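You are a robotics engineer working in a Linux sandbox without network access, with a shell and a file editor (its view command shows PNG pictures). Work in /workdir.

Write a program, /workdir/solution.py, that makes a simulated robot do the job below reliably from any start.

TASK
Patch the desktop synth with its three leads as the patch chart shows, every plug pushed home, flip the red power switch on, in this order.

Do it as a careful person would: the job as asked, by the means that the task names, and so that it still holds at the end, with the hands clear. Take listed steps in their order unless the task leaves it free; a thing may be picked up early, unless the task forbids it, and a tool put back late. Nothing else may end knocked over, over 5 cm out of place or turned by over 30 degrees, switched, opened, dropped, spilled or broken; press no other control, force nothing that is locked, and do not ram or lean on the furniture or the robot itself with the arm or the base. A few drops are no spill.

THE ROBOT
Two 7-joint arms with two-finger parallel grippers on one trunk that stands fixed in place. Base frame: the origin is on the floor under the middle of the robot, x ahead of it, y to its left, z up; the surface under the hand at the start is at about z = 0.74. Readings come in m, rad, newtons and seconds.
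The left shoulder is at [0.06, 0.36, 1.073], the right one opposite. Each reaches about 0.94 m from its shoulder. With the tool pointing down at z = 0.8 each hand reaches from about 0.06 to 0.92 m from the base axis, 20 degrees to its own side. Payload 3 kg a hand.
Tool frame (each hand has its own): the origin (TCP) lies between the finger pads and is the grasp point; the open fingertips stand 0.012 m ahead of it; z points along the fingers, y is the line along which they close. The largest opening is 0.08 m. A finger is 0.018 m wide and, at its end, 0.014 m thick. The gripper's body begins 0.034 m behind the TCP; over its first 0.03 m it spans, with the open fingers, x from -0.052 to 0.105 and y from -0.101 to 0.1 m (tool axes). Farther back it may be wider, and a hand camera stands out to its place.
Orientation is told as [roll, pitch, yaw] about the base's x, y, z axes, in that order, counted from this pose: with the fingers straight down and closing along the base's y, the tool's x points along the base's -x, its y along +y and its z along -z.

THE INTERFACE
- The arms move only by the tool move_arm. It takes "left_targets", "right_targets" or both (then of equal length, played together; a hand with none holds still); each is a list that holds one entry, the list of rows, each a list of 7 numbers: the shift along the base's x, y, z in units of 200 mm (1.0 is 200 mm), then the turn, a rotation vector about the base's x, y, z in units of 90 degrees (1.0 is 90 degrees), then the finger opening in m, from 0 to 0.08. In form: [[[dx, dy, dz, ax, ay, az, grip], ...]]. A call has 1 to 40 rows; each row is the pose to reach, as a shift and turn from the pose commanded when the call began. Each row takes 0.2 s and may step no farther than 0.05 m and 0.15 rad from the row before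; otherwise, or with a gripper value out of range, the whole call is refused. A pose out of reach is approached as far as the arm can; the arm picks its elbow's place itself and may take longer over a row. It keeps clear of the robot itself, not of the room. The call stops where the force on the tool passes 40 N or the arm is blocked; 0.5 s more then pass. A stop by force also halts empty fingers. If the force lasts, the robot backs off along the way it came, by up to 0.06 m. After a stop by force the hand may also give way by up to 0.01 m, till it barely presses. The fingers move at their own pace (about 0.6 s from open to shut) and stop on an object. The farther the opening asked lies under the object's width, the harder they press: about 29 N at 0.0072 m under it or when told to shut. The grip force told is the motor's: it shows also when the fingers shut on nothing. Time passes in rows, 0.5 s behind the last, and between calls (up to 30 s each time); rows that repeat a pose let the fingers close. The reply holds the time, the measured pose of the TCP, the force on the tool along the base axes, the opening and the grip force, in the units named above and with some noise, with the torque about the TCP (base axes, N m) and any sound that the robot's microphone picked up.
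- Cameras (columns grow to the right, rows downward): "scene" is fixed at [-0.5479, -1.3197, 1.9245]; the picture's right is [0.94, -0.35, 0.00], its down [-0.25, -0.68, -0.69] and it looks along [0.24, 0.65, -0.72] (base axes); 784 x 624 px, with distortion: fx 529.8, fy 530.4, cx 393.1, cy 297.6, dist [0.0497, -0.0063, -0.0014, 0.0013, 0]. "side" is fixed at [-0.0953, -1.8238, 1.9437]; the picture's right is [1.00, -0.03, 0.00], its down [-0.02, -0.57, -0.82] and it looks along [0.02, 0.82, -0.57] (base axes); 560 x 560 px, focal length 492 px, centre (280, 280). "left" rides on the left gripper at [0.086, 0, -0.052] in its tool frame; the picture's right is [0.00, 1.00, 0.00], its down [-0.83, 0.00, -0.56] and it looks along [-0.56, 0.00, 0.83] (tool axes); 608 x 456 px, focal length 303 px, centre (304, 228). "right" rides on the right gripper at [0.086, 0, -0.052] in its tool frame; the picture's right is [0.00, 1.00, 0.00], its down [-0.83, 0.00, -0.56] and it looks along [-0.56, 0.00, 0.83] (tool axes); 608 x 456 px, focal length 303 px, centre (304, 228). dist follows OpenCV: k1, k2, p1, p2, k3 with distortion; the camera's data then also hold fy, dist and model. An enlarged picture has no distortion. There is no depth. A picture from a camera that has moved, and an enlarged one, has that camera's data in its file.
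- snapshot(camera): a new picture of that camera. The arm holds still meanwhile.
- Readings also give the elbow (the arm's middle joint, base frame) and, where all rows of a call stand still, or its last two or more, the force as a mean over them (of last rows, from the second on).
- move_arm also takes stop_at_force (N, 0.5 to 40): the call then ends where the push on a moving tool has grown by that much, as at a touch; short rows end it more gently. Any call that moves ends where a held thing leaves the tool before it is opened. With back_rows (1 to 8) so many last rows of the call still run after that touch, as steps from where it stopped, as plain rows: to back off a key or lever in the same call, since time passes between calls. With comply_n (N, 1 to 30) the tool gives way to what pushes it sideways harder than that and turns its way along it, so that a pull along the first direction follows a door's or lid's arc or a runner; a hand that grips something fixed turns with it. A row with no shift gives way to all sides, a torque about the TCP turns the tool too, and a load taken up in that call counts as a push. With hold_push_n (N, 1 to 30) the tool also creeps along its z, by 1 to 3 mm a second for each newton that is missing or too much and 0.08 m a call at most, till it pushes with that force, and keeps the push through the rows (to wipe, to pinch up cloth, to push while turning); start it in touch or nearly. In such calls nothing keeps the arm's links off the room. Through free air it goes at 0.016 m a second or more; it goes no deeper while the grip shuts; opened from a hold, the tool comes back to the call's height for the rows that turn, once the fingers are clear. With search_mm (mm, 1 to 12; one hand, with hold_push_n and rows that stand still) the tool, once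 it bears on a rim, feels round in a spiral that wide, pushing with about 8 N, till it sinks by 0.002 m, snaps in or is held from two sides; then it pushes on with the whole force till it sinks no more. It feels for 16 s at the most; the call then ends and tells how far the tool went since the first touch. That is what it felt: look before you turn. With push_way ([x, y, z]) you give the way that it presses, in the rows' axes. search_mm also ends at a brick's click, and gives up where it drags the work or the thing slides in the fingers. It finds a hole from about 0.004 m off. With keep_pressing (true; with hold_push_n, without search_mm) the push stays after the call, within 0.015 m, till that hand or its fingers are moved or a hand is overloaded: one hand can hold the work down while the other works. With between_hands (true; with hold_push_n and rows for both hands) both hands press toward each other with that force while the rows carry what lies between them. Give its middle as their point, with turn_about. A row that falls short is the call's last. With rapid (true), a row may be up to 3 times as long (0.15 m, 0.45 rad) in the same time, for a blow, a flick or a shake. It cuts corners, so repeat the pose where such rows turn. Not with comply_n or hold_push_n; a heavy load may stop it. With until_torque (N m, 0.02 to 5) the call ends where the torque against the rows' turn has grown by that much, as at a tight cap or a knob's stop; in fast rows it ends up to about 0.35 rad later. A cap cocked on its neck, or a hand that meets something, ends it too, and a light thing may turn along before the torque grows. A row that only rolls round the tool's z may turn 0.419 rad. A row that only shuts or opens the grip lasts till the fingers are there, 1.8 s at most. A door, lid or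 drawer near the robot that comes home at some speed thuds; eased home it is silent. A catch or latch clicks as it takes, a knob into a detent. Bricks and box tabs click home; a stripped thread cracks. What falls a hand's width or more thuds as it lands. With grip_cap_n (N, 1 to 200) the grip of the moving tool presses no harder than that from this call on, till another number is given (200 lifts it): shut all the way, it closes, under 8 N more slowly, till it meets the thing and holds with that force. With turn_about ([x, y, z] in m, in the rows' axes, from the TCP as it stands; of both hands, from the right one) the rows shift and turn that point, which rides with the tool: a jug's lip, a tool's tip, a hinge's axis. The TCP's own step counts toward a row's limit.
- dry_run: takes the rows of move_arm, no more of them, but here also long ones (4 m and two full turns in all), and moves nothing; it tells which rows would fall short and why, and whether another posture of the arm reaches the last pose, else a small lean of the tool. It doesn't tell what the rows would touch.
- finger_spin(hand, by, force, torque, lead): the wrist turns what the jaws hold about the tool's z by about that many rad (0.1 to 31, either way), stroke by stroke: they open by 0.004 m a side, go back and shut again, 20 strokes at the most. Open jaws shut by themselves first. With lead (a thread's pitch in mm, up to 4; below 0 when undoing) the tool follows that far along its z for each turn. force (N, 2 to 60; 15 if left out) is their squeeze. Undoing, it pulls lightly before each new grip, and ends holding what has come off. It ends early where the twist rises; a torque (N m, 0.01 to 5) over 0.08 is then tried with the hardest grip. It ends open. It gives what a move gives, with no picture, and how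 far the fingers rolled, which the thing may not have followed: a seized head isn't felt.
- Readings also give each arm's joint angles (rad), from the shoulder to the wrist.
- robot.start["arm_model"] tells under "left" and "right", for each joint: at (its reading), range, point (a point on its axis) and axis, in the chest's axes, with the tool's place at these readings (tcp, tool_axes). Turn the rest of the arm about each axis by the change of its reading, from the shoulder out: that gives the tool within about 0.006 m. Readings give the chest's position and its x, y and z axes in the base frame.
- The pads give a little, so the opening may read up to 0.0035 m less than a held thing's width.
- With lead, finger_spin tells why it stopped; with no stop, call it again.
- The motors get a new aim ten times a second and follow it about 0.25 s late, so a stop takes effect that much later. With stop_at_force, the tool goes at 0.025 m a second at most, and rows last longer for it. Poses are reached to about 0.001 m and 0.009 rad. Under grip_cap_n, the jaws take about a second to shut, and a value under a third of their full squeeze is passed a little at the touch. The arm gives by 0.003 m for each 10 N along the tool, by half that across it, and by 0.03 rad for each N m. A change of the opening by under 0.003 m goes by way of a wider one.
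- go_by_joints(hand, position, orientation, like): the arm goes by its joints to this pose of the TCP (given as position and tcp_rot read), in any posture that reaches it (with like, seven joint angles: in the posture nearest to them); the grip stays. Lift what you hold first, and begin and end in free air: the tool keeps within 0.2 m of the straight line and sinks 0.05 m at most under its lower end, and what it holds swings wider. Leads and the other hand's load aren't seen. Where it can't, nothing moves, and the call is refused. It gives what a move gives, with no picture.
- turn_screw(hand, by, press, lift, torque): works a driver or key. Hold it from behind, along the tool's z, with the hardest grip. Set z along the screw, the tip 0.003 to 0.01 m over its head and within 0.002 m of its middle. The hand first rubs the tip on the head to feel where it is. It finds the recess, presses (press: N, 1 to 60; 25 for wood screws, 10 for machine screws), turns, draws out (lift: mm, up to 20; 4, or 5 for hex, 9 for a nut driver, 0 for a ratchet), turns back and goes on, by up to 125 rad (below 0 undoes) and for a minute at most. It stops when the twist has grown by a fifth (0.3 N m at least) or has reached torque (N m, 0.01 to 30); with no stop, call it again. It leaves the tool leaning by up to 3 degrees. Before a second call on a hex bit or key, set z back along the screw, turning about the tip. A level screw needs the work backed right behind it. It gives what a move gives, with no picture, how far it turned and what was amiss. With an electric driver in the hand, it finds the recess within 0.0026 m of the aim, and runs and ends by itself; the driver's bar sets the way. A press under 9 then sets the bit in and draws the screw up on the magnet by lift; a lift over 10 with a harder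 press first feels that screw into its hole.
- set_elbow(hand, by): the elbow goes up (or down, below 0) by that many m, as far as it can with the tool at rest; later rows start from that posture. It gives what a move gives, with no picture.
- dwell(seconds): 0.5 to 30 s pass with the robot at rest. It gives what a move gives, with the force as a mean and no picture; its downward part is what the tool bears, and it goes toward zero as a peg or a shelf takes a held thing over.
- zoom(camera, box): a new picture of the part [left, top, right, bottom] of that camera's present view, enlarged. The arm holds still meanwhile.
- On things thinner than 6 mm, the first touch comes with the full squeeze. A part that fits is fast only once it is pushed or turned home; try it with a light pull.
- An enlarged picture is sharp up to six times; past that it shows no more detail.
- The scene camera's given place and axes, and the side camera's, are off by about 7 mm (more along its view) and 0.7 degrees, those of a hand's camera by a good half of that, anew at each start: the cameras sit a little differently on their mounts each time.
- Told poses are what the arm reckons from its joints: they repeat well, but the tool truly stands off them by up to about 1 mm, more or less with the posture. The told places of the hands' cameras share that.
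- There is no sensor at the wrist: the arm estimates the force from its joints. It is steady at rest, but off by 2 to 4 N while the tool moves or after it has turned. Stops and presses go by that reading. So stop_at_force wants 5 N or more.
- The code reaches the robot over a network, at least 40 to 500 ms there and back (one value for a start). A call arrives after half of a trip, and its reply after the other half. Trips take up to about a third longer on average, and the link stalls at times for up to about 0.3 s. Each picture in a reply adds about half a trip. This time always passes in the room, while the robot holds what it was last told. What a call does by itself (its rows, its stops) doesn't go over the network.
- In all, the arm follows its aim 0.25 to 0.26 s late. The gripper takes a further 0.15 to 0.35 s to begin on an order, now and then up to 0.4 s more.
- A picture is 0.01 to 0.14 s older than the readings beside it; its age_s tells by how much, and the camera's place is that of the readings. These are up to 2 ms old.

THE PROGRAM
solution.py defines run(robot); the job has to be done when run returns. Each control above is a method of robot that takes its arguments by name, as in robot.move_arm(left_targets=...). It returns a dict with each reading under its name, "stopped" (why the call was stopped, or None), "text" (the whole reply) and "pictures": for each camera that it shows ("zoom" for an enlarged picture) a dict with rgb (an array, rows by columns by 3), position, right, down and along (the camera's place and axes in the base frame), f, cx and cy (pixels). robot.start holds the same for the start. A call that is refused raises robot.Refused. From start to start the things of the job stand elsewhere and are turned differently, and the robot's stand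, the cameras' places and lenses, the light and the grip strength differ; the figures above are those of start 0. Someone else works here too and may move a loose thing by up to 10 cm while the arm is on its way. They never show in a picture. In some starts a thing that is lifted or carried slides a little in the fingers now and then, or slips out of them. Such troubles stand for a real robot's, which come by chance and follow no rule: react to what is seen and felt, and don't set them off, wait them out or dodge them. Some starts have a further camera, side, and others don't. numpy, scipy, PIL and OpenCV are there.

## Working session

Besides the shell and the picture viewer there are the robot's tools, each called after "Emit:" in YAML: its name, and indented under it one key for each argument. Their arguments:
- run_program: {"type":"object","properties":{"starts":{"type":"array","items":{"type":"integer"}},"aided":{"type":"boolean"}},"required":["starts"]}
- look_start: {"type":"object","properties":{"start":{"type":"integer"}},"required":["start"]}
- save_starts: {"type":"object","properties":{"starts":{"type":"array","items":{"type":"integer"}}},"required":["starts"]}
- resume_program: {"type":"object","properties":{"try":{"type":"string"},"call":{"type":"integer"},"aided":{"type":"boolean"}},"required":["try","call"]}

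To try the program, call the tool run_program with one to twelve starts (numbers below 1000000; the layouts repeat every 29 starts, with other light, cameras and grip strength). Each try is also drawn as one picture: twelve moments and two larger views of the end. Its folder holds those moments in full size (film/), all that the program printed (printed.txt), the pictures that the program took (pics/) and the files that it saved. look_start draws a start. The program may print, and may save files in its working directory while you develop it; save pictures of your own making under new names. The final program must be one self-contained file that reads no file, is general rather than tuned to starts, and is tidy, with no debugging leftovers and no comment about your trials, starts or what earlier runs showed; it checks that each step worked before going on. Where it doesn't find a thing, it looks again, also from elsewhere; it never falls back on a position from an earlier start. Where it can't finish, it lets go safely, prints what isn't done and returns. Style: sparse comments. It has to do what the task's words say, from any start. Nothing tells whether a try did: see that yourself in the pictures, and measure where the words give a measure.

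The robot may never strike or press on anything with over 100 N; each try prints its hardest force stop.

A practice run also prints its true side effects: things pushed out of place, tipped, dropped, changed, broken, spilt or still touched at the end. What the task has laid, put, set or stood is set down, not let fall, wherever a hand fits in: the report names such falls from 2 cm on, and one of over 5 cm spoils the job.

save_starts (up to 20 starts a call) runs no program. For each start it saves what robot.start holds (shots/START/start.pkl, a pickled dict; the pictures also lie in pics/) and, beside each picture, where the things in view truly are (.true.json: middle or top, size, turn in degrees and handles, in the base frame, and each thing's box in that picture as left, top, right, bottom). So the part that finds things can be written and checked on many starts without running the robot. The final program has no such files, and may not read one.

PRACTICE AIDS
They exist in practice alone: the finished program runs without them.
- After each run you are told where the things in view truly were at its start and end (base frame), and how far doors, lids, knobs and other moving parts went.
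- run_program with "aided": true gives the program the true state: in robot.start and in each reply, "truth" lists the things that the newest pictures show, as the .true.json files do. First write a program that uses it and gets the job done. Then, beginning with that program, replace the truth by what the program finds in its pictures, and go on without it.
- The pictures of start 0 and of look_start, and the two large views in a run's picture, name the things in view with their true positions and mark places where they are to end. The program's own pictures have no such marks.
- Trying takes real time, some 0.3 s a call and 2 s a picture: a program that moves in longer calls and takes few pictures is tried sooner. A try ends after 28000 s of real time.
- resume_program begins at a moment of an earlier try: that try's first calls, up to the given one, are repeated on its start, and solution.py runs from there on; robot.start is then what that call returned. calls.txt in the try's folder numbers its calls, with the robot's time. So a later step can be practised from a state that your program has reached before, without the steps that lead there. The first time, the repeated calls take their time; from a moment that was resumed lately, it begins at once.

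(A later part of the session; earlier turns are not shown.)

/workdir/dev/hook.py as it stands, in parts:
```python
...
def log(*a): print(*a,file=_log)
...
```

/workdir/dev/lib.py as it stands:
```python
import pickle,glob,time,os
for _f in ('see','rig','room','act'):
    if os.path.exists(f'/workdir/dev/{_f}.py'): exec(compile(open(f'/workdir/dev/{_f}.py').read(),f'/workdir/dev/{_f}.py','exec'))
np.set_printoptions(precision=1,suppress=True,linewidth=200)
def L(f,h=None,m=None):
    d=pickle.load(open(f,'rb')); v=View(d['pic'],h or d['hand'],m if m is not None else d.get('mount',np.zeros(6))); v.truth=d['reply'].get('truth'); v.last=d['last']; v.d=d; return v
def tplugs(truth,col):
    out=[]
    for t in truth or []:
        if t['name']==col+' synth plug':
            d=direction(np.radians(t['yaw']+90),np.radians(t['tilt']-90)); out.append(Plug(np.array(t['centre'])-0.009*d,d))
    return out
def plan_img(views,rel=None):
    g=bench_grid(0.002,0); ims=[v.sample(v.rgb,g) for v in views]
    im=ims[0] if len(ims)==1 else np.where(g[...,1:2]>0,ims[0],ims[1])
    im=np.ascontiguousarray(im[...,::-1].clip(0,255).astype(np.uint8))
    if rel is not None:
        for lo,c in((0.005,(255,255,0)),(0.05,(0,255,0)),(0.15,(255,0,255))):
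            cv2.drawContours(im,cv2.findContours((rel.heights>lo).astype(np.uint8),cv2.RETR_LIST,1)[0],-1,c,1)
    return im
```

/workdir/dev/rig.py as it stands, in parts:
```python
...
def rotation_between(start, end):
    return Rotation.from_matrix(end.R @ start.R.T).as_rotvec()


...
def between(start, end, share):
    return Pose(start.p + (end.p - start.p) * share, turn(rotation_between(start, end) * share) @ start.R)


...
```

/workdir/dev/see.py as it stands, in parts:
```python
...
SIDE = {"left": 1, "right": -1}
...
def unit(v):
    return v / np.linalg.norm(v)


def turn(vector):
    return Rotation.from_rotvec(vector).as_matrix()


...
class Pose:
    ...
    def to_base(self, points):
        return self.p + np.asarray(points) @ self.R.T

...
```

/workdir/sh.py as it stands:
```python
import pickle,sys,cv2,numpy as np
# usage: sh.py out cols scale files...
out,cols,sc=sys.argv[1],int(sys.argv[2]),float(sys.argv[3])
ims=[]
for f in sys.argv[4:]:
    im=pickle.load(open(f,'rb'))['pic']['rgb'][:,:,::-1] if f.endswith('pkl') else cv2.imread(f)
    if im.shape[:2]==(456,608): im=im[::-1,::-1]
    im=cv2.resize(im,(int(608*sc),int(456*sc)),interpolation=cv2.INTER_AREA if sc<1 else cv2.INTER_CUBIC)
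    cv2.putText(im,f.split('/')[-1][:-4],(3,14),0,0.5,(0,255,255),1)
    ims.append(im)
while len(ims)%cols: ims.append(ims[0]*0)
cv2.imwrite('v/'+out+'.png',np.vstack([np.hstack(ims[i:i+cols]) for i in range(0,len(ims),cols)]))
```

```bash
cd /workdir; for s in 0 9 13; do echo == $s; grep '^#\|^NOT\|switch' runs/007_start$s/log.txt | cut -c1-210 | head -75; done
```

```text
== 0
# 25 t38 inspect green -> green ['P[-126, -9, 8]75/1', 'P[-85, -20, 8]75/0'] cable21
# 25 t38 best_grasp -> G(right P[-126, -9, 8]75/1 skew0 lean30 op28 c0.0)
# 31 t56 landing LFO OUT -> -0.0250
# 33 carry<patch !! ['right hand out of reach, approached as far as the arm can: row 5 (row 5: joint 5, 6 at its end (1 is at the shoulder); short by 0.011 m and 0.017 rad)']
# 33 SETBACK the lead is caught carry<patch
# 33 t62 resting_place green -> [-120, -52, 16]-0
# 35 put_down !! ["stopped in row 11 (right hand): the force on the tool changed by as much as was asked; the commanded pose now lies on the row's line, as far along as "]
# 37 clear_hands<survey !! ['right hand out of reach, approached as far as the arm can: row 7 (row 7: joint 5, 6 at its end (1 is at the shoulder); short by 0.025 m and 0.017 rad)']
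# 38 clear_hands<survey !! ['right hand out of reach, approached as far as the arm can: row 1 (row 1: joint 5, 6 at its end (1 is at the shoulder); short by 0.018 m and 0.052 rad)']
# 42 t72 inspect green -> green ['P[-106, -28, 6]23/1', 'P[-105, -52, 6]-5/-1'] cable0
# 42 t72 best_grasp -> None
# 42 t72 best_grasp -> None
# 42 SETBACK the green lead can't be got at fetch<patch
# 43 clear_hands<survey !! ['right hand out of reach, approached as far as the arm can: row 1 (row 1: joint 5, 6 at its end (1 is at the shoulder); short by 0.012 m and 0.017 rad)']
# 44 clear_hands<survey !! ['right hand out of reach, approached as far as the arm can: row 1 (row 1: joint 5, 6 at its end (1 is at the shoulder); short by 0.029 m and 0.07 rad)']
# 48 t75 inspect green -> green ['P[-107, -27, 6]23/1', 'P[-105, -52, 6]-5/-1'] cable0
# 48 t75 best_grasp -> None
# 48 t75 best_grasp -> None
# 48 SETBACK the green lead can't be got at fetch<patch
# 49 clear_hands<survey !! ['right hand out of reach, approached as far as the arm can: row 2 (row 2: joint 5, 6 at its end (1 is at the shoulder); short by 0.016 m and 0.017 rad)']
# 50 clear_hands<survey !! ['right hand out of reach, approached as far as the arm can: row 1 (row 1: joint 5, 6 at its end (1 is at the shoulder); short by 0.028 m and 0.087 rad)']
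# 54 t79 inspect green -> green ['P[-108, -24, 6]23/-0'] cable0
# 54 t79 best_grasp -> None
# 54 t79 best_grasp -> None
# 54 SETBACK the green lead can't be got at fetch<patch
# 56 clear_hands<survey !! ['right hand out of reach, approached as far as the arm can: row 1 (row 1: joint 5, 6 at its end (1 is at the shoulder); short by 0.028 m and 0.105 rad)']
# 59 t83 inspect green -> green ['P[-108, -24, 6]23/-0', 'P[-107, -50, 6]-3/-2'] cable2
# 59 t83 best_grasp -> None
# 59 t83 best_grasp -> None
# 59 SETBACK the green lead can't be got at fetch<patch
# 61 clear_hands<survey !! ['right hand out of reach, approached as far as the arm can: row 1 (row 1: joint 5, 6 at its end (1 is at the shoulder); short by 0.031 m and 0.07 rad)']
# 64 t86 inspect green -> green ['P[-107, -25, 6]23/-0', 'P[-106, -51, 6]-3/-1'] cable4
# 64 t86 best_grasp -> None
# 64 t86 best_grasp -> None
# 64 SETBACK the green lead can't be got at fetch<patch
# 66 clear_hands<survey !! ['right hand out of reach, approached as far as the arm can: row 1 (row 1: joint 5, 6 at its end (1 is at the shoulder); short by 0.031 m and 0.087 rad)']
# 69 t90 inspect green -> green ['P[-106, -53, 8]-3/-1', 'P[-107, -28, 8]23/-0'] cable13
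# 69 t90 best_grasp -> None
# 69 t90 best_grasp -> G(right R[-249, -42, 3]1/0 skew0 lean30 op20 c1.3)
# 69 t90 open_place LFO OUT -> [-203, 215, 15]1
# 75 put_down<fetch !! ['right hand out of reach, approached as far as the arm can: row 31 (row 31: joint 5, 6 at its end (1 is at the shoulder); short by 0.007 m and 0.017 ra']
# 78 clear_hands<survey !! ['right hand out of reach, approached as far as the arm can: row 3 (row 3: joint 5, 6 at its end (1 is at the shoulder); short by 0.012 m and 0.017 rad)']
# 79 clear_hands<survey !! ['right hand out of reach, approached as far as the arm can: row 2 (row 2: joint 5, 6 at its end (1 is at the shoulder); short by 0.019 m and 0.035 rad)']
# 81 SETBACK the synth isn't in sight locate_synth<survey
# 82 clear_hands<survey !! ['right hand out of reach, approached as far as the arm can: row 1 (row 1: joint 5, 6 at its end (1 is at the shoulder); short by 0.012 m and 0.0 rad)']
# 83 clear_hands<survey !! ['right hand out of reach, approached as far as the arm can: row 1 (row 1: joint 5, 6 at its end (1 is at the shoulder); short by 0.019 m and 0.052 rad)']
# 86 t120 inspect green -> green ['P[-113, -17, 6]-38/-3', 'P[-93, -2, 6]-12/0'] cable19
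# 86 t120 best_grasp -> G(right P[-113, -17, 6]-38/-3 skew30 lean30 op42 c1.5)
# 87 fly<pick !! ['right hand out of reach, approached as far as the arm can: row 1 (row 1: joint 5, 6 at its end (1 is at the shoulder); short by 0.02 m and 0.017 rad)']
# 87 SETBACK the way is blocked fly<pick
# 88 clear_hands !! ['right hand out of reach, approached as far as the arm can: row 1 (row 1: joint 5, 6 at its end (1 is at the shoulder); short by 0.011 m and 0.0 rad)']
# 89 clear_hands !! ['right hand out of reach, approached as far as the arm can: row 1 (row 1: joint 5, 6 at its end (1 is at the shoulder); short by 0.029 m and 0.07 rad)']
== 9
# 25 t38 inspect green -> green ['P[-97, -81, 9]126/-0', 'P[-63, -57, 9]127/-0'] cable20
# 25 t38 best_grasp -> None
# 25 t38 best_grasp -> G(left P[-97, -81, 9]126/-0 skew180 lean30 op28 c0.4)
# 25 t38 open_place LFO OUT -> [-169, -103, 17]-54
# 38 t69 inspect green -> green ['P[-153, -109, 9]149/-0', 'P[-63, -56, 8]127/-0'] cable19
# 38 t69 best_grasp -> G(right P[-153, -109, 9]149/-0 skew0 lean30 op28 c0.3)
# 44 t88 landing LFO OUT -> -0.0250
# 46 carry<patch !! ['right hand out of reach, approached as far as the arm can: row 4 (row 4: joint 5, 6 at its end (1 is at the shoulder); short by 0.011 m and 0.017 rad)']
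# 46 SETBACK the lead is caught carry<patch
# 46 t96 resting_place green -> [-120, -62, 17]-0
# 50 clear_hands<survey !! ['right hand out of reach, approached as far as the arm can: row 7 (row 7: joint 5, 6 at its end (1 is at the shoulder); short by 0.011 m and 0.0 rad)']
# 51 clear_hands<survey !! ['right hand out of reach, approached as far as the arm can: row 1 (row 1: joint 5, 6 at its end (1 is at the shoulder); short by 0.018 m and 0.052 rad)']
# 54 t106 inspect green -> green ['P[-111, -44, 7]-3/1', 'P[-54, -50, 6]120/-0'] cable15
# 54 t106 best_grasp -> None
# 54 t106 best_grasp -> None
# 54 SETBACK the green lead can't be got at fetch<patch
# 55 clear_hands<survey !! ['right hand out of reach, approached as far as the arm can: row 1 (row 1: joint 5, 6 at its end (1 is at the shoulder); short by 0.014 m and 0.017 rad)']
# 56 clear_hands<survey !! ['right hand out of reach, approached as far as the arm can: row 1 (row 1: joint 5, 6 at its end (1 is at the shoulder); short by 0.024 m and 0.07 rad)']
# 59 t110 inspect green -> green ['P[-55, -50, 7]120/0', 'P[-112, -44, 7]177/-0'] cable14
# 59 t110 best_grasp -> None
# 59 t110 best_grasp -> None
# 59 SETBACK the green lead can't be got at fetch<patch
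# 60 clear_hands<survey !! ['right hand out of reach, approached as far as the arm can: row 1 (row 1: joint 5, 6 at its end (1 is at the shoulder); short by 0.009 m and 0.0 rad)']
# 61 clear_hands<survey !! ['right hand out of reach, approached as far as the arm can: row 1 (row 1: joint 5, 6 at its end (1 is at the shoulder); short by 0.025 m and 0.087 rad)']
# 64 t114 inspect green -> green ['P[-55, -50, 7]120/0', 'P[-111, -44, 7]177/-0'] cable14
# 64 t114 best_grasp -> None
# 64 t114 best_grasp -> None
# 64 SETBACK the green lead can't be got at fetch<patch
# 65 clear_hands<survey !! ['right hand out of reach, approached as far as the arm can: row 1 (row 1: joint 5, 6 at its end (1 is at the shoulder); short by 0.013 m and 0.017 rad)']
# 66 clear_hands<survey !! ['right hand out of reach, approached as far as the arm can: row 1 (row 1: joint 5, 6 at its end (1 is at the shoulder); short by 0.024 m and 0.087 rad)']
# 69 t118 inspect green -> green ['P[-55, -50, 7]120/0', 'P[-111, -44, 7]177/-0'] cable14
# 69 t118 best_grasp -> None
# 69 t118 best_grasp -> None
# 69 SETBACK the green lead can't be got at fetch<patch
# 71 clear_hands<survey !! ['right hand out of reach, approached as far as the arm can: row 1 (row 1: joint 5, 6 at its end (1 is at the shoulder); short by 0.036 m and 0.087 rad)']
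# 74 t122 inspect green -> green ['P[-55, -50, 7]119/-0', 'P[-111, -44, 7]177/0'] cable13
# 74 t122 best_grasp -> None
# 74 t122 best_grasp -> None
# 74 SETBACK the green lead can't be got at fetch<patch
# 76 clear_hands<survey !! ['right hand out of reach, approached as far as the arm can: row 1 (row 1: joint 5, 6 at its end (1 is at the shoulder); short by 0.034 m and 0.105 rad)']
# 79 t126 inspect green -> green ['P[-55, -50, 7]120/0', 'P[-111, -44, 7]176/0'] cable12
# 79 t126 best_grasp -> None
# 79 t126 best_grasp -> None
# 79 SETBACK the green lead can't be got at fetch<patch
# 81 clear_hands<survey !! ['right hand out of reach, approached as far as the arm can: row 1 (row 1: joint 5, 6 at its end (1 is at the shoulder); short by 0.031 m and 0.105 rad)']
# 84 t129 inspect green -> green ['P[-54, -53, 9]120/-0', 'P[-110, -47, 9]176/0'] cable17
# 84 t129 best_grasp -> None
# 84 t129 best_grasp -> None
# 84 SETBACK the green lead can't be got at fetch<patch
# 86 clear_hands !! ['right hand out of reach, approached as far as the arm can: row 1 (row 1: joint 5, 6 at its end (1 is at the shoulder); short by 0.036 m and 0.14 rad)']
== 13
# 25 t38 inspect green -> green ['P[-48, 90, 7]105/0', 'P[-88, 79, 7]105/0'] cable22
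# 25 t38 best_grasp -> None
# 25 t38 best_grasp -> G(left P[-88, 79, 7]105/0 skew210 lean30 op42 c1.9)
# 25 t38 open_place LFO OUT -> [-166, 67, 15]-45
# 38 t69 inspect green -> green ['P[-172, 73, 7]133/0', 'P[-51, 116, 7]94/0'] cable20
# 38 t69 best_grasp -> G(right P[-172, 73, 7]133/0 skew0 lean30 op28 c0.2)
# 44 t88 landing LFO OUT -> -0.0250
switch not seen
own switch False
# 54 t106 fit_held_plug green -> P[-66, 36, 55]0/0 1.4048326
# 57 t113 enter right LFO OUT -> True
# 58 push<insert !! ['heard: snap']
# 66 t125 inspect yellow -> yellow ['P[-5, -224, 7]-10/0', 'P[2, -183, 7]-10/1'] cable21
# 66 t125 best_grasp -> G(right P[-5, -224, 7]-10/0 skew10 lean30 op32 c0.5)
# 72 t147 landing OSC OUT -> 0.1550
switch not seen
own switch True
# 83 t172 fit_held_plug yellow -> P[-66, 95, 53]-0/0 1.4740839
# 86 t178 enter right OSC OUT -> True
# 87 push<insert !! ['heard: snap']
# 95 t191 inspect purple -> purple ['P[-13, 236, 7]16/0', 'P[-25, 277, 7]16/0'] cable20
# 95 t191 best_grasp -> G(left P[-25, 277, 7]16/0 skew0 lean30 op28 c0.1)
# 101 t212 landing FILTER OUT -> -0.1840
own switch True
# 113 t239 fit_held_plug purple -> P[-68, -123, 104]0/-0 1.2645457
# 116 t247 enter left FILTER OUT -> True
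# 117 push<insert !! ['heard: snap']
# 125 t260 inspect green -> green ['P[-44, 17, 7]17/0'] cable20
# 125 t260 best_grasp -> G(right P[-44, 17, 7]17/0 skew10 lean30 op32 c0.5)
# 129 pick<patch !! ["stopped in row 14 (right hand): the force on the tool changed by as much as was asked; the commanded pose now lies on the row's line, as far along as "]
# 129 SETBACK the hand met something pick<patch
# 134 t279 inspect green -> green ['P[-44, 18, 7]18/0'] cable20
# 134 t279 best_grasp -> None
# 134 t279 best_grasp -> G(right R[-92, 3, 2]13/0 skew0 lean0 op20 c0.6)
# 139 t294 resting_place green -> [-160, -25, 11]13
# 144 clear_hands<survey !! ['heard: thud']
# 147 t310 inspect green -> green ['P[-52, -85, 7]-19/0'] cable22
# 147 t310 best_grasp -> G(right P[-52, -85, 7]-19/0 skew0 lean30 op28 c0.0)
own switch False
# 162 t338 fit_held_plug green -> P[-68, -93, 95]0/-0 1.344483
# 165 t344 enter right FILTER CUTOFF -> True
NOT HOME FILTER CUTOFF
# 174 t357 inspect purple -> purple ['P[-212, -259, 7]-94/-0'] cable24
# 174 t357 best_grasp -> G(left P[-212, -259, 7]-94/-0 skew0 lean30 op28 c0.1)
own switch True
# 189 t390 fit_held_plug purple -> P[-68, 5, 95]-0/-0 1.2357028
# 192 t397 enter left AMP IN -> True
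# 193 push<insert !! ['heard: snap']
# 201 t409 inspect yellow -> yellow ['P[-258, 214, 7]116/0'] cable23
# 201 t409 best_grasp -> G(right P[-258, 214, 7]116/0 skew0 lean30 op28 c0.0)
# 205 pick<patch !! ['stopped in row 15 (right hand): the force on the tool passed its limit at 40 N (the readings are from after the stop); the commanded pose is now the m']
own switch True
# 216 t442 fit_held_plug yellow -> P[-64, -59, 95]0/-0 1.372978
# 219 t449 enter right FILTER IN -> True
# 220 push<insert !! ['heard: snap']
# 229 t465 standing_out LFO OUT green -> -0.0003
# 229 t465 standing_out OSC OUT yellow -> -0.0007
# 229 t465 standing_out FILTER OUT purple -> -0.0006
# 229 t465 standing_out FILTER CUTOFF green -> 0.0044
# 229 t465 standing_out AMP IN purple -> -0.0004
# 229 t465 standing_out FILTER IN yellow -> -0.0001
NOT HOME FILTER CUTOFF
# 235 t476 standing_out LFO OUT green -> -0.0003
# 235 t476 standing_out OSC OUT yellow -> -0.0007
# 235 t476 standing_out FILTER OUT purple -> -0.0007
# 235 t476 standing_out FILTER CUTOFF green -> 0.0017
# 235 t476 standing_out AMP IN purple -> -0.0005
# 235 t476 standing_out FILTER IN yellow -> -0.0001
NOT HOME FILTER CUTOFF
# 241 t487 standing_out LFO OUT green -> -0.0003
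# 241 t487 standing_out OSC OUT yellow -> -0.0009
# 241 t487 standing_out FILTER OUT purple -> -0.0007
# 241 t487 standing_out FILTER CUTOFF green -> 0.0017
# 241 t487 standing_out AMP IN purple -> -0.0005
# 241 t487 standing_out FILTER IN yellow -> -0.0001
```

```bash
cd /workdir && python - <<'E'
import pickle,numpy as np
st=pickle.load(open('shots/0/start.pkl','rb'))
print(st['arm_model']['right']); print([l for l in st['text'].split('\n') if 'allow' in l])
E
cat > jl.sh <<'E'
# joints log: run first last hand
awk -v a=$2 -v b=$3 -v h=$4 '/^[0-9]+ t/{n=$1; keep=($1>=a&&$1<=b&&(h==""||$4==h)); l=$0} /^    J/{if(keep){print l,$0}}' runs/$1/log.txt | tr -s ' ' | cut -c1-190
E
sh jl.sh 007_start0 1 38 r
```

```text
{'at': [0.15324, -0.10629, 0.0918, 1.83207, 0.00855, 1.41494, 0.2433], 'range': [[-2.86234, 2.86234], [-1.72788, 1.72788], [-2.86234, 2.86234], [0.10472, 3.03687], [-2.86234, 2.86234], [-0.57596, 3.12414], [-3.64774, 2.07694]], 'point': [[0.06, -0.36, 0.0], [0.06, -0.36, 0.0], [0.0269, -0.3651, 0.3142], [0.1065, -0.3452, 0.3229], [0.4869, -0.25, 0.345], [0.4869, -0.25, 0.345], [0.5724, -0.2289, 0.238]], 'axis': [[0.0, 0.0, 1.0], [-0.1527, 0.9883, 0.0], [-0.1048, -0.0162, 0.9944], [-0.2422, 0.9702, -0.0097], [0.9589, 0.2378, -0.1548], [-0.2409, 0.9705, -0.0013], [0.0008, -0.0012, -1.0]], 'slides': [False, False, False, False, False, False, False], 'tcp': [0.5724, -0.229, 0.138], 'tool_axes': [[-1.0, 0.0, -0.0008], [0.0, 1.0, -0.0012], [0.0008, -0.0012, -1.0]]}
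[]
1 t1 clear_hands<survey r [ 572.5 -229.1 1211. ] [-0.1 0. 0. ] F [-0.4, -0.1, 0.3] w80.1 J [0.154, -0.106, 0.093, 1.833, 0.009, 1.415, 0.243]
2 t3 clear_hands<survey r [ 559.9 -220.6 1120.1] [0.2 9.9 0. ] F [0.9, -0.3, 0.8] w80.1 J [0.157, -0.017, 0.096, 1.932, 0.049, 1.393, 0.241]
5 t6 fly<study_chart r [ 419.7 -549.1 1100. ] [-0.1 0.3 0. ] F [1.9, -1.4, 0.3] w80.1 J [-0.143, -0.476, -0.305, 2.454, -0.155, 1.154, -0.353]
7 t9 fly<calibrate r [ 419.9 -550.4 1100.1] [-0.3 -0.2 0. ] F [1.0, -1.1, 0.2] w80.1 J [-0.145, -0.48, -0.305, 2.457, -0.157, 1.143, -0.353]
9 t12 fly<calibrate r [ 420.8 -550. 1099.5] [0.4 0.1 0. ] F [0.8, -1.1, -0.3] w80.1 J [-0.141, -0.471, -0.311, 2.45, -0.147, 1.152, -0.36]
14 t24 fly<calibrate r [629.5 48.1 909.7] [-0.1 -0.3 -1.3] F [1.7, -0.9, 0.1] w80.1 J [0.45, 0.648, 0.209, 1.569, -0.162, 0.939, 0.738]
16 t26 fly<calibrate r [607.2 -42.1 909.8] [ -0.1 -22.9 33.3] F [1.2, -0.4, 0.9] w80.1 J [0.216, 0.38, 0.283, 2.182, -0.286, 0.204, 0.147]
18 t28 calibrate r [610.2 48. 910.5] [ 0.1 -30.2 -1.2] F [2.3, 0.4, -1.6] w80.1 J [0.932, 0.506, -0.305, 1.951, -0.581, 0.349, 1.227]
19 t33 calibrate r [610.1 48.5 829.9] [ 0.1 -30.2 -0.8] F [-2.5, -1.4, 2.0] w80.1 J [0.963, 0.686, -0.356, 1.913, -0.618, 0.215, 1.325]
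21 t35 clear_hands<survey r [609.9 48.2 959.6] [ 0. -30.1 -0.8] F [-2.1, 0.7, 0.8] w80.1 J [0.92, 0.41, -0.279, 1.955, -0.543, 0.433, 1.154]
22 t38 clear_hands<survey r [ 559.2 -219.8 1120.3] [-0.3 10.1 -0.1] F [-1.7, -1.8, 1.1] w80.1 J [0.518, -0.016, -0.258, 1.927, 0.037, 1.401, 0.251]
26 t42 fly<pick r [552.4 29.9 929.4] [ 0.1 -29.9 74.1] F [-1.4, -1.2, 5.9] w28.3 J [0.586, 0.318, 0.093, 2.147, 0.85, 0.363, -1.382]
27 t48 pick<patch r [552. 30.3 830.2] [ 0.1 -29.9 74.1] F [0.2, 0.0, -0.8] w28.3 J [0.48, 0.55, 0.237, 2.075, 1.059, 0.206, -1.648]
29 t53 pick<patch r [551.6 30.4 755.8] [ 0. -30. 74.1] F [0.1, -0.3, 2.9] w28.0 J [0.379, 0.761, 0.365, 1.97, 1.175, 0.084, -1.854]
30 t54 pick<patch r [551.3 30.2 755.8] [ 0. -30. 74.2] F [-0.5, -0.6, 4.3] w12.9 J [0.377, 0.761, 0.367, 1.97, 1.176, 0.084, -1.855]
31 t56 carry<patch r [541.8 30.6 794.6] [ 0. -30. 74.1] F [-0.4, 0.3, -1.1] w12.9 J [0.431, 0.635, 0.316, 2.051, 1.162, 0.131, -1.78]
32 t60 carry<patch r [539.4 26.1 808.3] [ -0.1 -29.9 -1.1] F [-0.1, 1.8, -3.7] w12.9 J [0.894, 0.843, 0.019, 1.588, 2.255, -0.559, -1.487]
33 t62 carry<patch r [556.6 58.1 807.5] [ 0.2 -30.2 -1.3] F [-1.3, 1.0, -5.6] w12.9 J [1.072, 0.991, -0.309, 1.299, 2.834, -0.578, -1.948]
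34 t65 put_down r [560.2 -1.6 808. ] [ 0.3 -30.1 -0.9] F [-0.6, 0.5, 0.7] w12.9 J [0.96, 0.834, -0.168, 1.593, 2.487, -0.456, -1.705]
35 t67 put_down r [559.9 -2.1 768.8] [ 0.3 -30.1 -0.9] F [0.7, -0.7, 1.4] w12.9 J [0.984, 0.916, -0.188, 1.576, 2.449, -0.405, -1.627]
36 t69 let_go<put_down r [559.9 -2. 769. ] [ 0.3 -30.1 -0.9] F [0.8, -0.5, 0.8] w20.6 J [0.984, 0.915, -0.188, 1.576, 2.449, -0.405, -1.627]
37 t71 clear_hands<survey r [559.1 -2.5 911.1] [ 0.7 -30.4 -1.1] F [1.0, -1.3, 0.3] w20.6 J [1.054, 0.672, -0.358, 1.571, 2.852, -0.571, -2.098]
38 t72 clear_hands<survey r [555.5 -9.3 916.8] [ 1.1 -29.6 -0.8] F [1.5, -1.2, 0.2] w80.1 J [1.033, 0.635, -0.339, 1.604, 2.852, -0.567, -2.121]
```

```bash
cd /workdir && cat > dev/k1.py <<'E'
exec(open('dev/lib.py').read())
import re,ast
np.set_printoptions(precision=2)
st=pickle.load(open('shots/0/start.pkl','rb'))
class Chain:
    def __init__(s,m):
        s.at=np.array(m['at']); s.rng=np.array(m['range']); s.pt=np.array(m['point'])+[0,0,1.0731]; s.ax=np.array([unit(np.array(a)) for a in m['axis']]); s.tool=Pose(np.array(m['tcp'])+[0,0,1.0731],np.array(m['tool_axes']).T)
    def fk(s,q):
        T=Pose([0,0,0],np.eye(3)); P=[];A=[]
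        for p,a,d in zip(s.pt,s.ax,q-s.at):
            P.append(T.to_base(p)); A.append(T.R@a); R=turn(a*d); T=Pose(T.to_base(p-R@p),T.R@R)
        t=Pose(T.to_base(s.tool.p),T.R@s.tool.R); A=np.array(A)
        return t,np.r_[np.cross(A,t.p-np.array(P)).T,A.T]
C={h:Chain(st['arm_model'][h]) for h in SIDE}
def recs(run,h):
    out=[];ls=open(f'runs/{run}/log.txt').read().split('\n')
    for a,b in zip(ls,ls[1:]):
        if b.startswith('    J') and a.split()[3]==h[0]: out.append((a.split()[0],a.split()[2],np.array(ast.literal_eval(b[6:]))))
    return out
def follow(c,q,goal,n=30,W=np.ones(7)):
    s=c.fk(q)[0]
    for k in list(range(1,n+1))+[n]*3:
        t=between(s,goal,k/n); p,J=c.fk(q); e=np.r_[t.p-p.p,rotation_between(p,t)]; J=J*W
        q=q+W*(J.T@np.linalg.solve(J@J.T+1e-5*np.eye(6),e))
    return q
if __name__=='__main__':
  for run,h,N in(('007_start0','right',17),('007_start13','right',140)):
    r=recs(run,h)[:N]
    for (n0,w0,q0),(n1,w1,q1) in zip(r,r[1:]):
        if np.abs(q1-q0).max()<0.3 or (N>20 and int(n1)<22): continue
        q=follow(C[h],q0,C[h].fk(q1)[0]); print(n1,w1[:10],q1,'sim-real',(q-q1)[[0,2,4]])
E
python dev/k1.py
```

```text
5 fly<study_ [-0.14 -0.48 -0.3   2.45 -0.15  1.15 -0.35] sim-real [ 0.01 -0.   -0.  ]
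14 fly<calibr [ 0.45  0.65  0.21  1.57 -0.16  0.94  0.74] sim-real [-0.  0. -0.]
16 fly<calibr [ 0.22  0.38  0.28  2.18 -0.29  0.2   0.15] sim-real [-0.02  0.02 -0.02]
18 calibrate [ 0.93  0.51 -0.3   1.95 -0.58  0.35  1.23] sim-real [-0.  0. -0.]
22 clear_hand [ 0.52 -0.02 -0.26  1.93  0.04  1.4   0.25] sim-real [ 0.03 -0.03 -0.  ]
26 fly<pick [ 0.59  0.32  0.09  2.15  0.85  0.36 -1.38] sim-real [-0.03  0.03 -0.01]
32 carry<patc [ 0.89  0.84  0.02  1.59  2.25 -0.56 -1.49] sim-real [-0.47  0.62 -0.59]
22 clear_hand [ 0.57 -0.02 -0.31  1.93  0.04  1.39  0.25] sim-real [ 0.04 -0.03 -0.  ]
26 fly<pick [ 0.27 -0.57 -0.66  2.44 -0.37  1.21 -0.16] sim-real [-0.03  0.03  0.02]
35 clear_hand [ 0.56 -0.01 -0.3   1.92  0.04  1.4   0.25] sim-real [ 0.05 -0.05 -0.  ]
39 fly<pick [ 0.62  0.65  0.1   1.53  0.54  1.05 -1.89] sim-real [-0.02  0.02 -0.02]
45 carry<patc [ 1.65  1.02 -0.86  1.94  0.96  0.27  0.27] sim-real [ 0.02 -0.02  0.04]
63 clear_hand [ 1.78  0.34 -1.68  1.91  0.36  1.46 -0.01] sim-real [ 0.    0.   -0.01]
67 fly<pick [ 1.32  0.69 -0.94  2.04  0.89  0.3  -0.17] sim-real [ 0.01 -0.01  0.01]
72 carry<patc [ 0.63  0.63  0.05  2.2   1.26 -0.36 -0.64] sim-real [-0.02  0.02  0.01]
73 carry<patc [ 1.64  1.01 -1.27  1.15  0.63  1.13  0.66] sim-real [ 41.74 -20.36  43.63]
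92 clear_hand [ 1.76  0.42 -1.69  1.91  0.43  1.49 -0.06] sim-real [ 0.01  0.   -0.02]
96 fly<pick [ 1.9   0.58 -2.48  2.44  0.37  1.21 -0.8 ] sim-real [ 0.01 -0.01 -0.  ]
106 face_jack< [ 1.92 -0.07 -1.81  2.13 -0.08  0.99 -0.53] sim-real [-0.02  0.02 -0.01]
109 face_jack< [ 2.04 -0.69 -1.87  2.21 -0.21  0.66 -1.32] sim-real [-0.    0.   -0.01]
122 clear_hand [ 1.46 -0.04 -1.18  1.93  0.01  1.4   0.27] sim-real [ 0.03 -0.03 -0.  ]
126 fly<pick [ 1.25  0.73 -0.63  1.73  0.67  0.34 -0.18] sim-real [-0.    0.   -0.01]
130 clear_hand [ 1.28  0.69 -0.67  1.73  0.62  0.39 -0.14] sim-real [ 0. -0.  0.]
131 clear_hand [ 1.55 -0.42 -0.99  2.15 -0.24  1.4   0.68] sim-real [ 0.01 -0.01 -0.  ]
135 fly<pick [ 1.28  0.84 -0.81  1.45  0.64  1.12  0.15] sim-real [ 0.   -0.01  0.01]
140 put_down<f [ 1.37  0.89 -0.72  1.77  0.79  0.79  0.04] sim-real [-0.01  0.01 -0.01]
143 clear_hand [ 1.51  0.61 -0.93  1.78  0.56  1.03  0.16] sim-real [ 0. -0.  0.]
144 clear_hand [ 1.6  -0.46 -1.03  2.14 -0.29  1.41  0.72] sim-real [ 0.02 -0.01 -0.01]
148 fly<pick [ 1.49  0.78 -0.96  1.88  0.3   0.51  0.88] sim-real [-0.  0. -0.]
154 carry<patc [ 1.4   0.64 -0.78  2.12  0.28  0.17  0.57] sim-real [ 0. -0.  0.]
171 clear_hand [ 1.25 -0.03 -0.98  1.93  0.02  1.39  0.27] sim-real [ 0.06 -0.06 -0.  ]
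175 fly<pick [ 0.7  -0.87 -0.95  2.4  -0.69  1.4   0.11] sim-real [-0.02  0.01  0.02]
182 face_jack< [ 2.23 -0.38 -1.8   2.   -0.42  1.08 -0.06] sim-real [ 0.04 -0.05  0.06]
185 face_jack< [ 2.28 -0.95 -1.84  2.09 -0.67  0.66 -0.84] sim-real [ 0.   -0.    0.01]
198 clear_hand [ 1.79 -0.19 -1.46  1.93 -0.13  1.4   0.38] sim-real [ 0.01 -0.   -0.02]
202 fly<pick [ 1.2   0.75 -0.33  1.43  0.9   0.9  -1.57] sim-real [ 2.12 -1.7  -1.56]
208 carry<patc [ 1.68  0.95 -1.04  1.96  0.96  0.41  0.16] sim-real [ 0. -0.  0.]
225 clear_hand [ 1.76  0.42 -1.69  1.91  0.42  1.49 -0.05] sim-real [ 0.    0.   -0.01]
228 fly<check_ [ 1.91  0.58 -2.48  2.44  0.36  1.2  -0.8 ] sim-real [ 0.01 -0.01 -0.  ]
231 clear_hand [ 1.77  0.41 -1.7   1.91  0.41  1.48 -0.04] sim-real [ 0.    0.   -0.01]
234 fly<check_ [ 1.92  0.57 -2.49  2.44  0.35  1.2  -0.79] sim-real [-0.  0.  0.]
237 clear_hand [ 1.78  0.37 -1.69  1.92  0.39  1.47 -0.03] sim-real [ 0.  0. -0.]
240 fly<check_ [ 1.94  0.57 -2.51  2.44  0.35  1.2  -0.79] sim-real [ 0. -0. -0.]
243 clear_hand [ 1.8   0.36 -1.7   1.92  0.37  1.46 -0.01] sim-real [ 0.  0. -0.]
246 fly<check_ [ 1.95  0.57 -2.52  2.44  0.34  1.19 -0.78] sim-real [ 0. -0. -0.]
249 clear_hand [ 1.79  0.32 -1.67  1.91  0.34  1.45  0.02] sim-real [-0. -0.  0.]
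```

```bash
cd /workdir && cat > ll.sh <<'E'
# log slice: run first last [filter]
awk -v a=$2 -v b=$3 '/^[0-9]+ /{n=$1} n>=a&&n<=b&&!/^    J/' runs/$1/log.txt | grep -E "${4:-.}" | tr -s ' ' | cut -c1-170
E
sh ll.sh 007_start13 138 144; echo; sh ll.sh 007_start13 162 169; echo;  sh ll.sh 007_start13 203 207; echo; sh ll.sh 007_start13 1 249 'desktop|push<insert [lr]' | grep -v let_go | head -40
```

```text
138 t293 pick<fetch r [614.1 94.1 752.5] [ 0. -0.1 12.1] F [-0.6, 0.0, 1.6] w19.8
139 t294 pick<fetch r [614.1 94.3 752.5] [ 0. -0.1 12.1] F [-0.3, 0.0, 1.9] w3.8
 T green s [([0.699, 0.123, 0.774], -1.0, 1), ([0.67, 0.108, 0.747], 16.0, 0)]
# 139 t294 resting_place green -> [-160, -25, 11]13
140 t300 put_down<fetch r [545.5 64.5 790.2] [ 0. -0.1 12. ] F [-1.4, 0.2, -1.2] w3.8
 T yellow [([0.448, 0.313, 0.747], 115.0, 0), ([0.7, 0.183, 0.774], -1.0, 0)]
 T green s [([0.699, 0.123, 0.774], -1.0, 1), ([0.603, 0.072, 0.778], 11.0, -10)]
 T purple [([0.696, -0.036, 0.774], -1.0, 0), ([0.49, -0.178, 0.747], -95.0, 0)]
141 t303 put_down<fetch r [546.3 64.9 752.6] [ 0. -0.1 12. ] F [2.5, 0.9, 0.8] w3.8
 T yellow [([0.449, 0.313, 0.747], 115.0, 0), ([0.7, 0.183, 0.774], -1.0, 0)]
 T green s [([0.699, 0.123, 0.774], -1.0, 1), ([0.604, 0.073, 0.747], 8.0, 0)]
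142 t304 let_go<put_down r [546.3 64.9 752.6] [ 0. -0.1 12. ] F [1.7, 0.7, 0.3] w11.9
 T green s [([0.699, 0.123, 0.774], -1.0, 1), ([0.615, 0.057, 0.747], -6.0, 0)]
143 t307 clear_hands<survey l [ 420. 550.9 1100.2] [-0.1 0.1 -0.3] F [2.3, 0.9, -1.7] w80.0
143 t307 clear_hands<survey r [545.5 64.6 960. ] [ 0. -0.1 12. ] F [1.9, 1.0, -1.0] w11.8
 T yellow [([0.448, 0.313, 0.747], 115.0, 0), ([0.7, 0.183, 0.774], -1.0, 0)]
 T green s [([0.698, 0.123, 0.774], -1.0, 0), ([0.612, 0.051, 0.946], 35.0, -11)]
144 t310 clear_hands<survey l [ 469.6 160.8 1120. ] [ 0.1 10.2 -0.1] F [1.9, 2.2, -1.5] w80.0
144 t310 clear_hands<survey r [ 469.8 -160.1 1120.5] [-0.3 10.1 0.3] F [2.0, -0.5, 0.0] w79.8
# 144 clear_hands<survey !! ['heard: thud']
 T yellow [([0.448, 0.314, 0.747], 115.0, 0), ([0.7, 0.183, 0.774], -1.0, 0)]
 T green s [([0.698, 0.123, 0.774], -1.0, 0), ([0.661, 0.001, 0.747], -21.0, 0)]

162 zoom left measure<insert
# 162 t338 fit_held_plug green -> P[-68, -93, 95]0/-0 1.344483
163 t341 enter<insert r [637.1 -4.1 821.1] [ 0.2 -30. -0.9] F [-2.0, 1.3, -0.5] w12.5
 T green s [([0.698, 0.123, 0.774], -1.0, 0), ([0.657, -0.005, 0.814], -1.0, 0)]
164 t344 enter<insert r [656.6 -4. 821.6] [ 0.2 -30.1 -0.8] F [1.1, -0.8, -1.1] w12.5
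 T green s [([0.698, 0.123, 0.774], -1.0, 0), ([0.676, -0.005, 0.814], -1.0, 0)]
165 snapshot left enter<insert
# 165 t344 enter right FILTER CUTOFF -> True
166 t348 push<insert r [674.9 -3.9 821.5] [ 0.1 -30. -1.3] F [-9.7, -0.1, 2.4] w12.4
 T green s [([0.698, 0.123, 0.774], -1.0, 0), ([0.695, -0.005, 0.814], -1.0, 0)]
167 t348 push<insert r [674.9 -4. 821.4] [ 0.2 -30.1 -1.2] F [-1.2, 1.7, 1.0] w12.4
168 t350 let_go<push r [674.9 -4. 821.3] [ 0.2 -30.1 -1.2] F [-2.1, 0.4, 1.8] w20.4
169 t352 push<insert r [654.5 -3.6 921.2] [ 0.2 -30.1 -1.2] F [0.3, 1.5, 0.6] w20.4
NOT HOME FILTER CUTOFF

203 t420 pick<patch r [457. 296.4 829.8] [ 0.3 -30.1 114.5] F [-0.7, 1.0, 1.2] w27.7
204 zoom right pick<patch
205 t424 pick<patch r [457.2 291.6 755.3] [ -0.1 -30. 115.2] F [-0.3, -0.3, -0.2] w27.7
# 205 pick<patch !! ['stopped in row 15 (right hand): the force on the tool passed its limit at 40 N (the readings are from after the stop); the commanded pose is now the
206 t426 pick<patch r [457.2 291.5 755.2] [ -0.1 -30. 115.2] F [-0.6, -0.3, -0.3] w12.5
207 t428 carry<patch r [457.8 291.4 879.6] [ -0.1 -29.9 115.2] F [-0.9, -1.0, -1.6] w12.5
 T yellow [([0.448, 0.313, 0.871], 115.0, 0), ([0.7, 0.183, 0.774], -1.0, 0)]

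 T desktop [([0.766, 0.087, 0.797], -1.0, -90)]
58 t116 push<insert r [676.9 123.9 782.5] [ 0. -29.9 -0.9] F [-9.8, -3.3, 0.3] w12.6
59 t117 push<insert r [677. 124. 782.6] [ 0. -29.8 -1. ] F [-1.9, -1.8, 0.2] w12.6
61 t120 push<insert r [656.7 124.5 883. ] [ 0. -29.8 -0.9] F [0.9, -0.5, 0.8] w20.6
87 t181 push<insert r [678.6 184. 783.3] [ -0.2 -29.3 -1. ] F [-9.5, -2.3, 1.6] w12.6
88 t182 push<insert r [678.6 183.9 783.2] [ -0.1 -29.3 -1. ] F [-2.7, -1.1, 1.1] w12.6
90 t186 push<insert r [659.3 184.2 882.8] [ 0. -29.2 -1. ] F [0.2, -1.1, 1.7] w20.6
117 t251 push<insert l [676.8 -36.3 783. ] [ 0.3 -29.8 -0.9] F [-11.8, 6.6, -0.4] w12.6
118 t251 push<insert l [676.8 -36.2 783. ] [ 0.2 -29.9 -0.9] F [0.8, 1.9, -1.7] w12.6
120 t255 push<insert l [656.4 -36.2 883. ] [ 0.2 -29.8 -0.9] F [1.0, 3.2, -2.4] w20.6
166 t348 push<insert r [674.9 -3.9 821.5] [ 0.1 -30. -1.3] F [-9.7, -0.1, 2.4] w12.4
167 t348 push<insert r [674.9 -4. 821.4] [ 0.2 -30.1 -1.2] F [-1.2, 1.7, 1.0] w12.4
169 t352 push<insert r [654.5 -3.6 921.2] [ 0.2 -30.1 -1.2] F [0.3, 1.5, 0.6] w20.4
193 t400 push<insert l [677.3 92.5 822.2] [ 0. -29.5 -0.4] F [-13.8, 4.4, 0.6] w12.5
194 t401 push<insert l [677.3 92.6 822.1] [ -0.1 -29.6 -0.3] F [0.7, 2.5, 0.9] w12.6
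196 t404 push<insert l [658. 92.6 921.8] [ -0.1 -29.6 -0.3] F [2.9, 0.8, -0.3] w20.6
220 t452 push<insert r [671.7 30.9 822. ] [ 0.4 -30.1 -1.3] F [-9.4, -0.9, 0.9] w12.5
221 t453 push<insert r [671.7 31. 822. ] [ 0.4 -30.1 -1.4] F [-0.4, 0.9, -0.1] w12.5
223 t456 push<insert r [651.4 31.3 921.3] [ 0.4 -30.1 -1.4] F [1.5, 1.9, -1.5] w20.5
```

```bash
cd /workdir && R=runs/007_start13; python sh.py a 3 0.75 $R/p049.pkl $R/p125.pkl $R/p138.pkl $R/p145.pkl $R/p199.pkl $R/p204.pkl $R/p113.pkl $R/p216.pkl $R/p229.pkl
```

```text
Traceback (most recent call last):
  File "/workdir/sh.py", line 6, in <module>
    im=pickle.load(open(f,'rb'))['pic']['rgb'][:,:,::-1] if f.endswith('pkl') else cv2.imread(f)
                   ~~~~^^^^^^^^
FileNotFoundError: [Errno 2] No such file or directory: 'runs/007_start13/p138.pkl'
```

View /workdir/v/a.png

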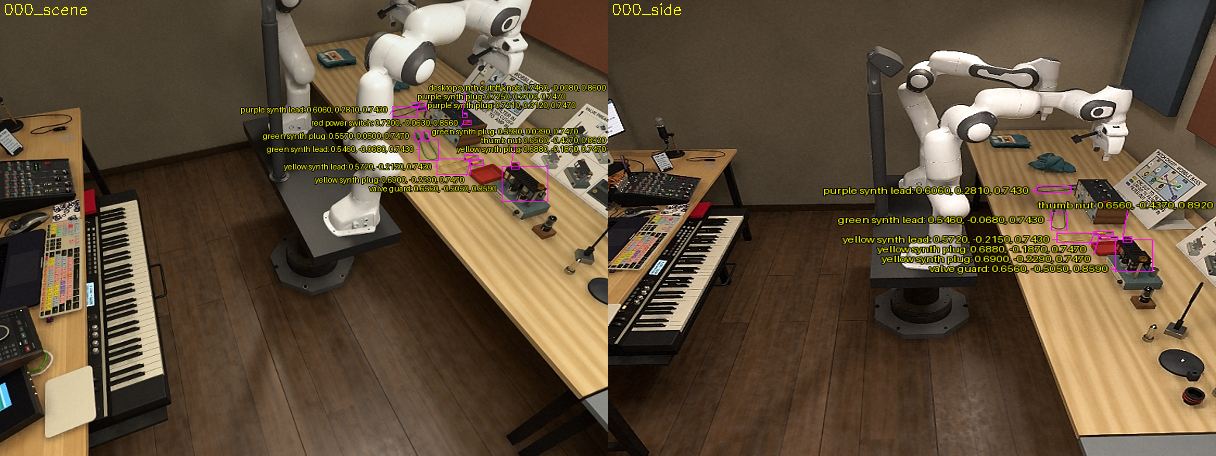

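```bash
cd /workdir && R=runs/007_start13; ls $R | grep pkl | tr '\n' ' ' | sed 's/.pkl//g'; python sh.py a 3 0.75 $R/p049.pkl $R/p050.pkl $R/p125.pkl $R/p128.pkl $R/p199.pkl $R/p204.pkl $R/p113.pkl $R/p216.pkl $R/p229.pkl
```

```text
p003 p004 p006 p008 p010 p013 p015 p017 p020 p023 p024 p025 p028 p036 p037 p038 p041 p048 p049 p052 p053 p054 p057 p064 p065 p066 p069 p077 p078 p081 p082 p083 p086 p093 p094 p095 p098 p107 p108 p111 p112 p113 p116 p123 p124 p125 p128 p132 p133 p134 p137 p145 p146 p147 p150 p156 p157 p160 p161 p162 p165 p172 p173 p174 p177 p183 p184 p187 p188 p189 p192 p199 p200 p201 p204 p210 p211 p214 p215 p216 p219 p226 p227 p229 p232 p233 p235 p238 p239 p241 p244 p245 p247 Traceback (most recent call last):
  File "/workdir/sh.py", line 6, in <module>
    im=pickle.load(open(f,'rb'))['pic']['rgb'][:,:,::-1] if f.endswith('pkl') else cv2.imread(f)
                   ~~~~^^^^^^^^
FileNotFoundError: [Errno 2] No such file or directory: 'runs/007_start13/p050.pkl'
```

View /workdir/v/a.png

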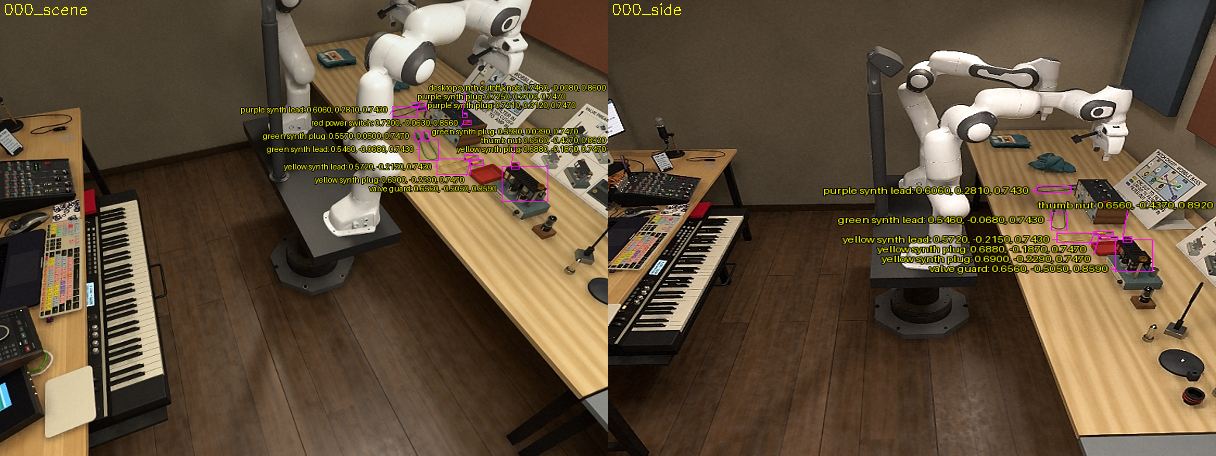

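```bash
cd /workdir && sed -i 's/^ims=\[\]/import os\nif os.path.exists("v\/"+out+".png"): os.remove("v\/"+out+".png")\nims=[]/' sh.py; R=runs/007_start13; python sh.py a 3 0.75 $R/p048.pkl $R/p049.pkl $R/p125.pkl $R/p128.pkl $R/p199.pkl $R/p204.pkl $R/p113.pkl $R/p216.pkl $R/p229.pkl
```

```text
(no output)
```

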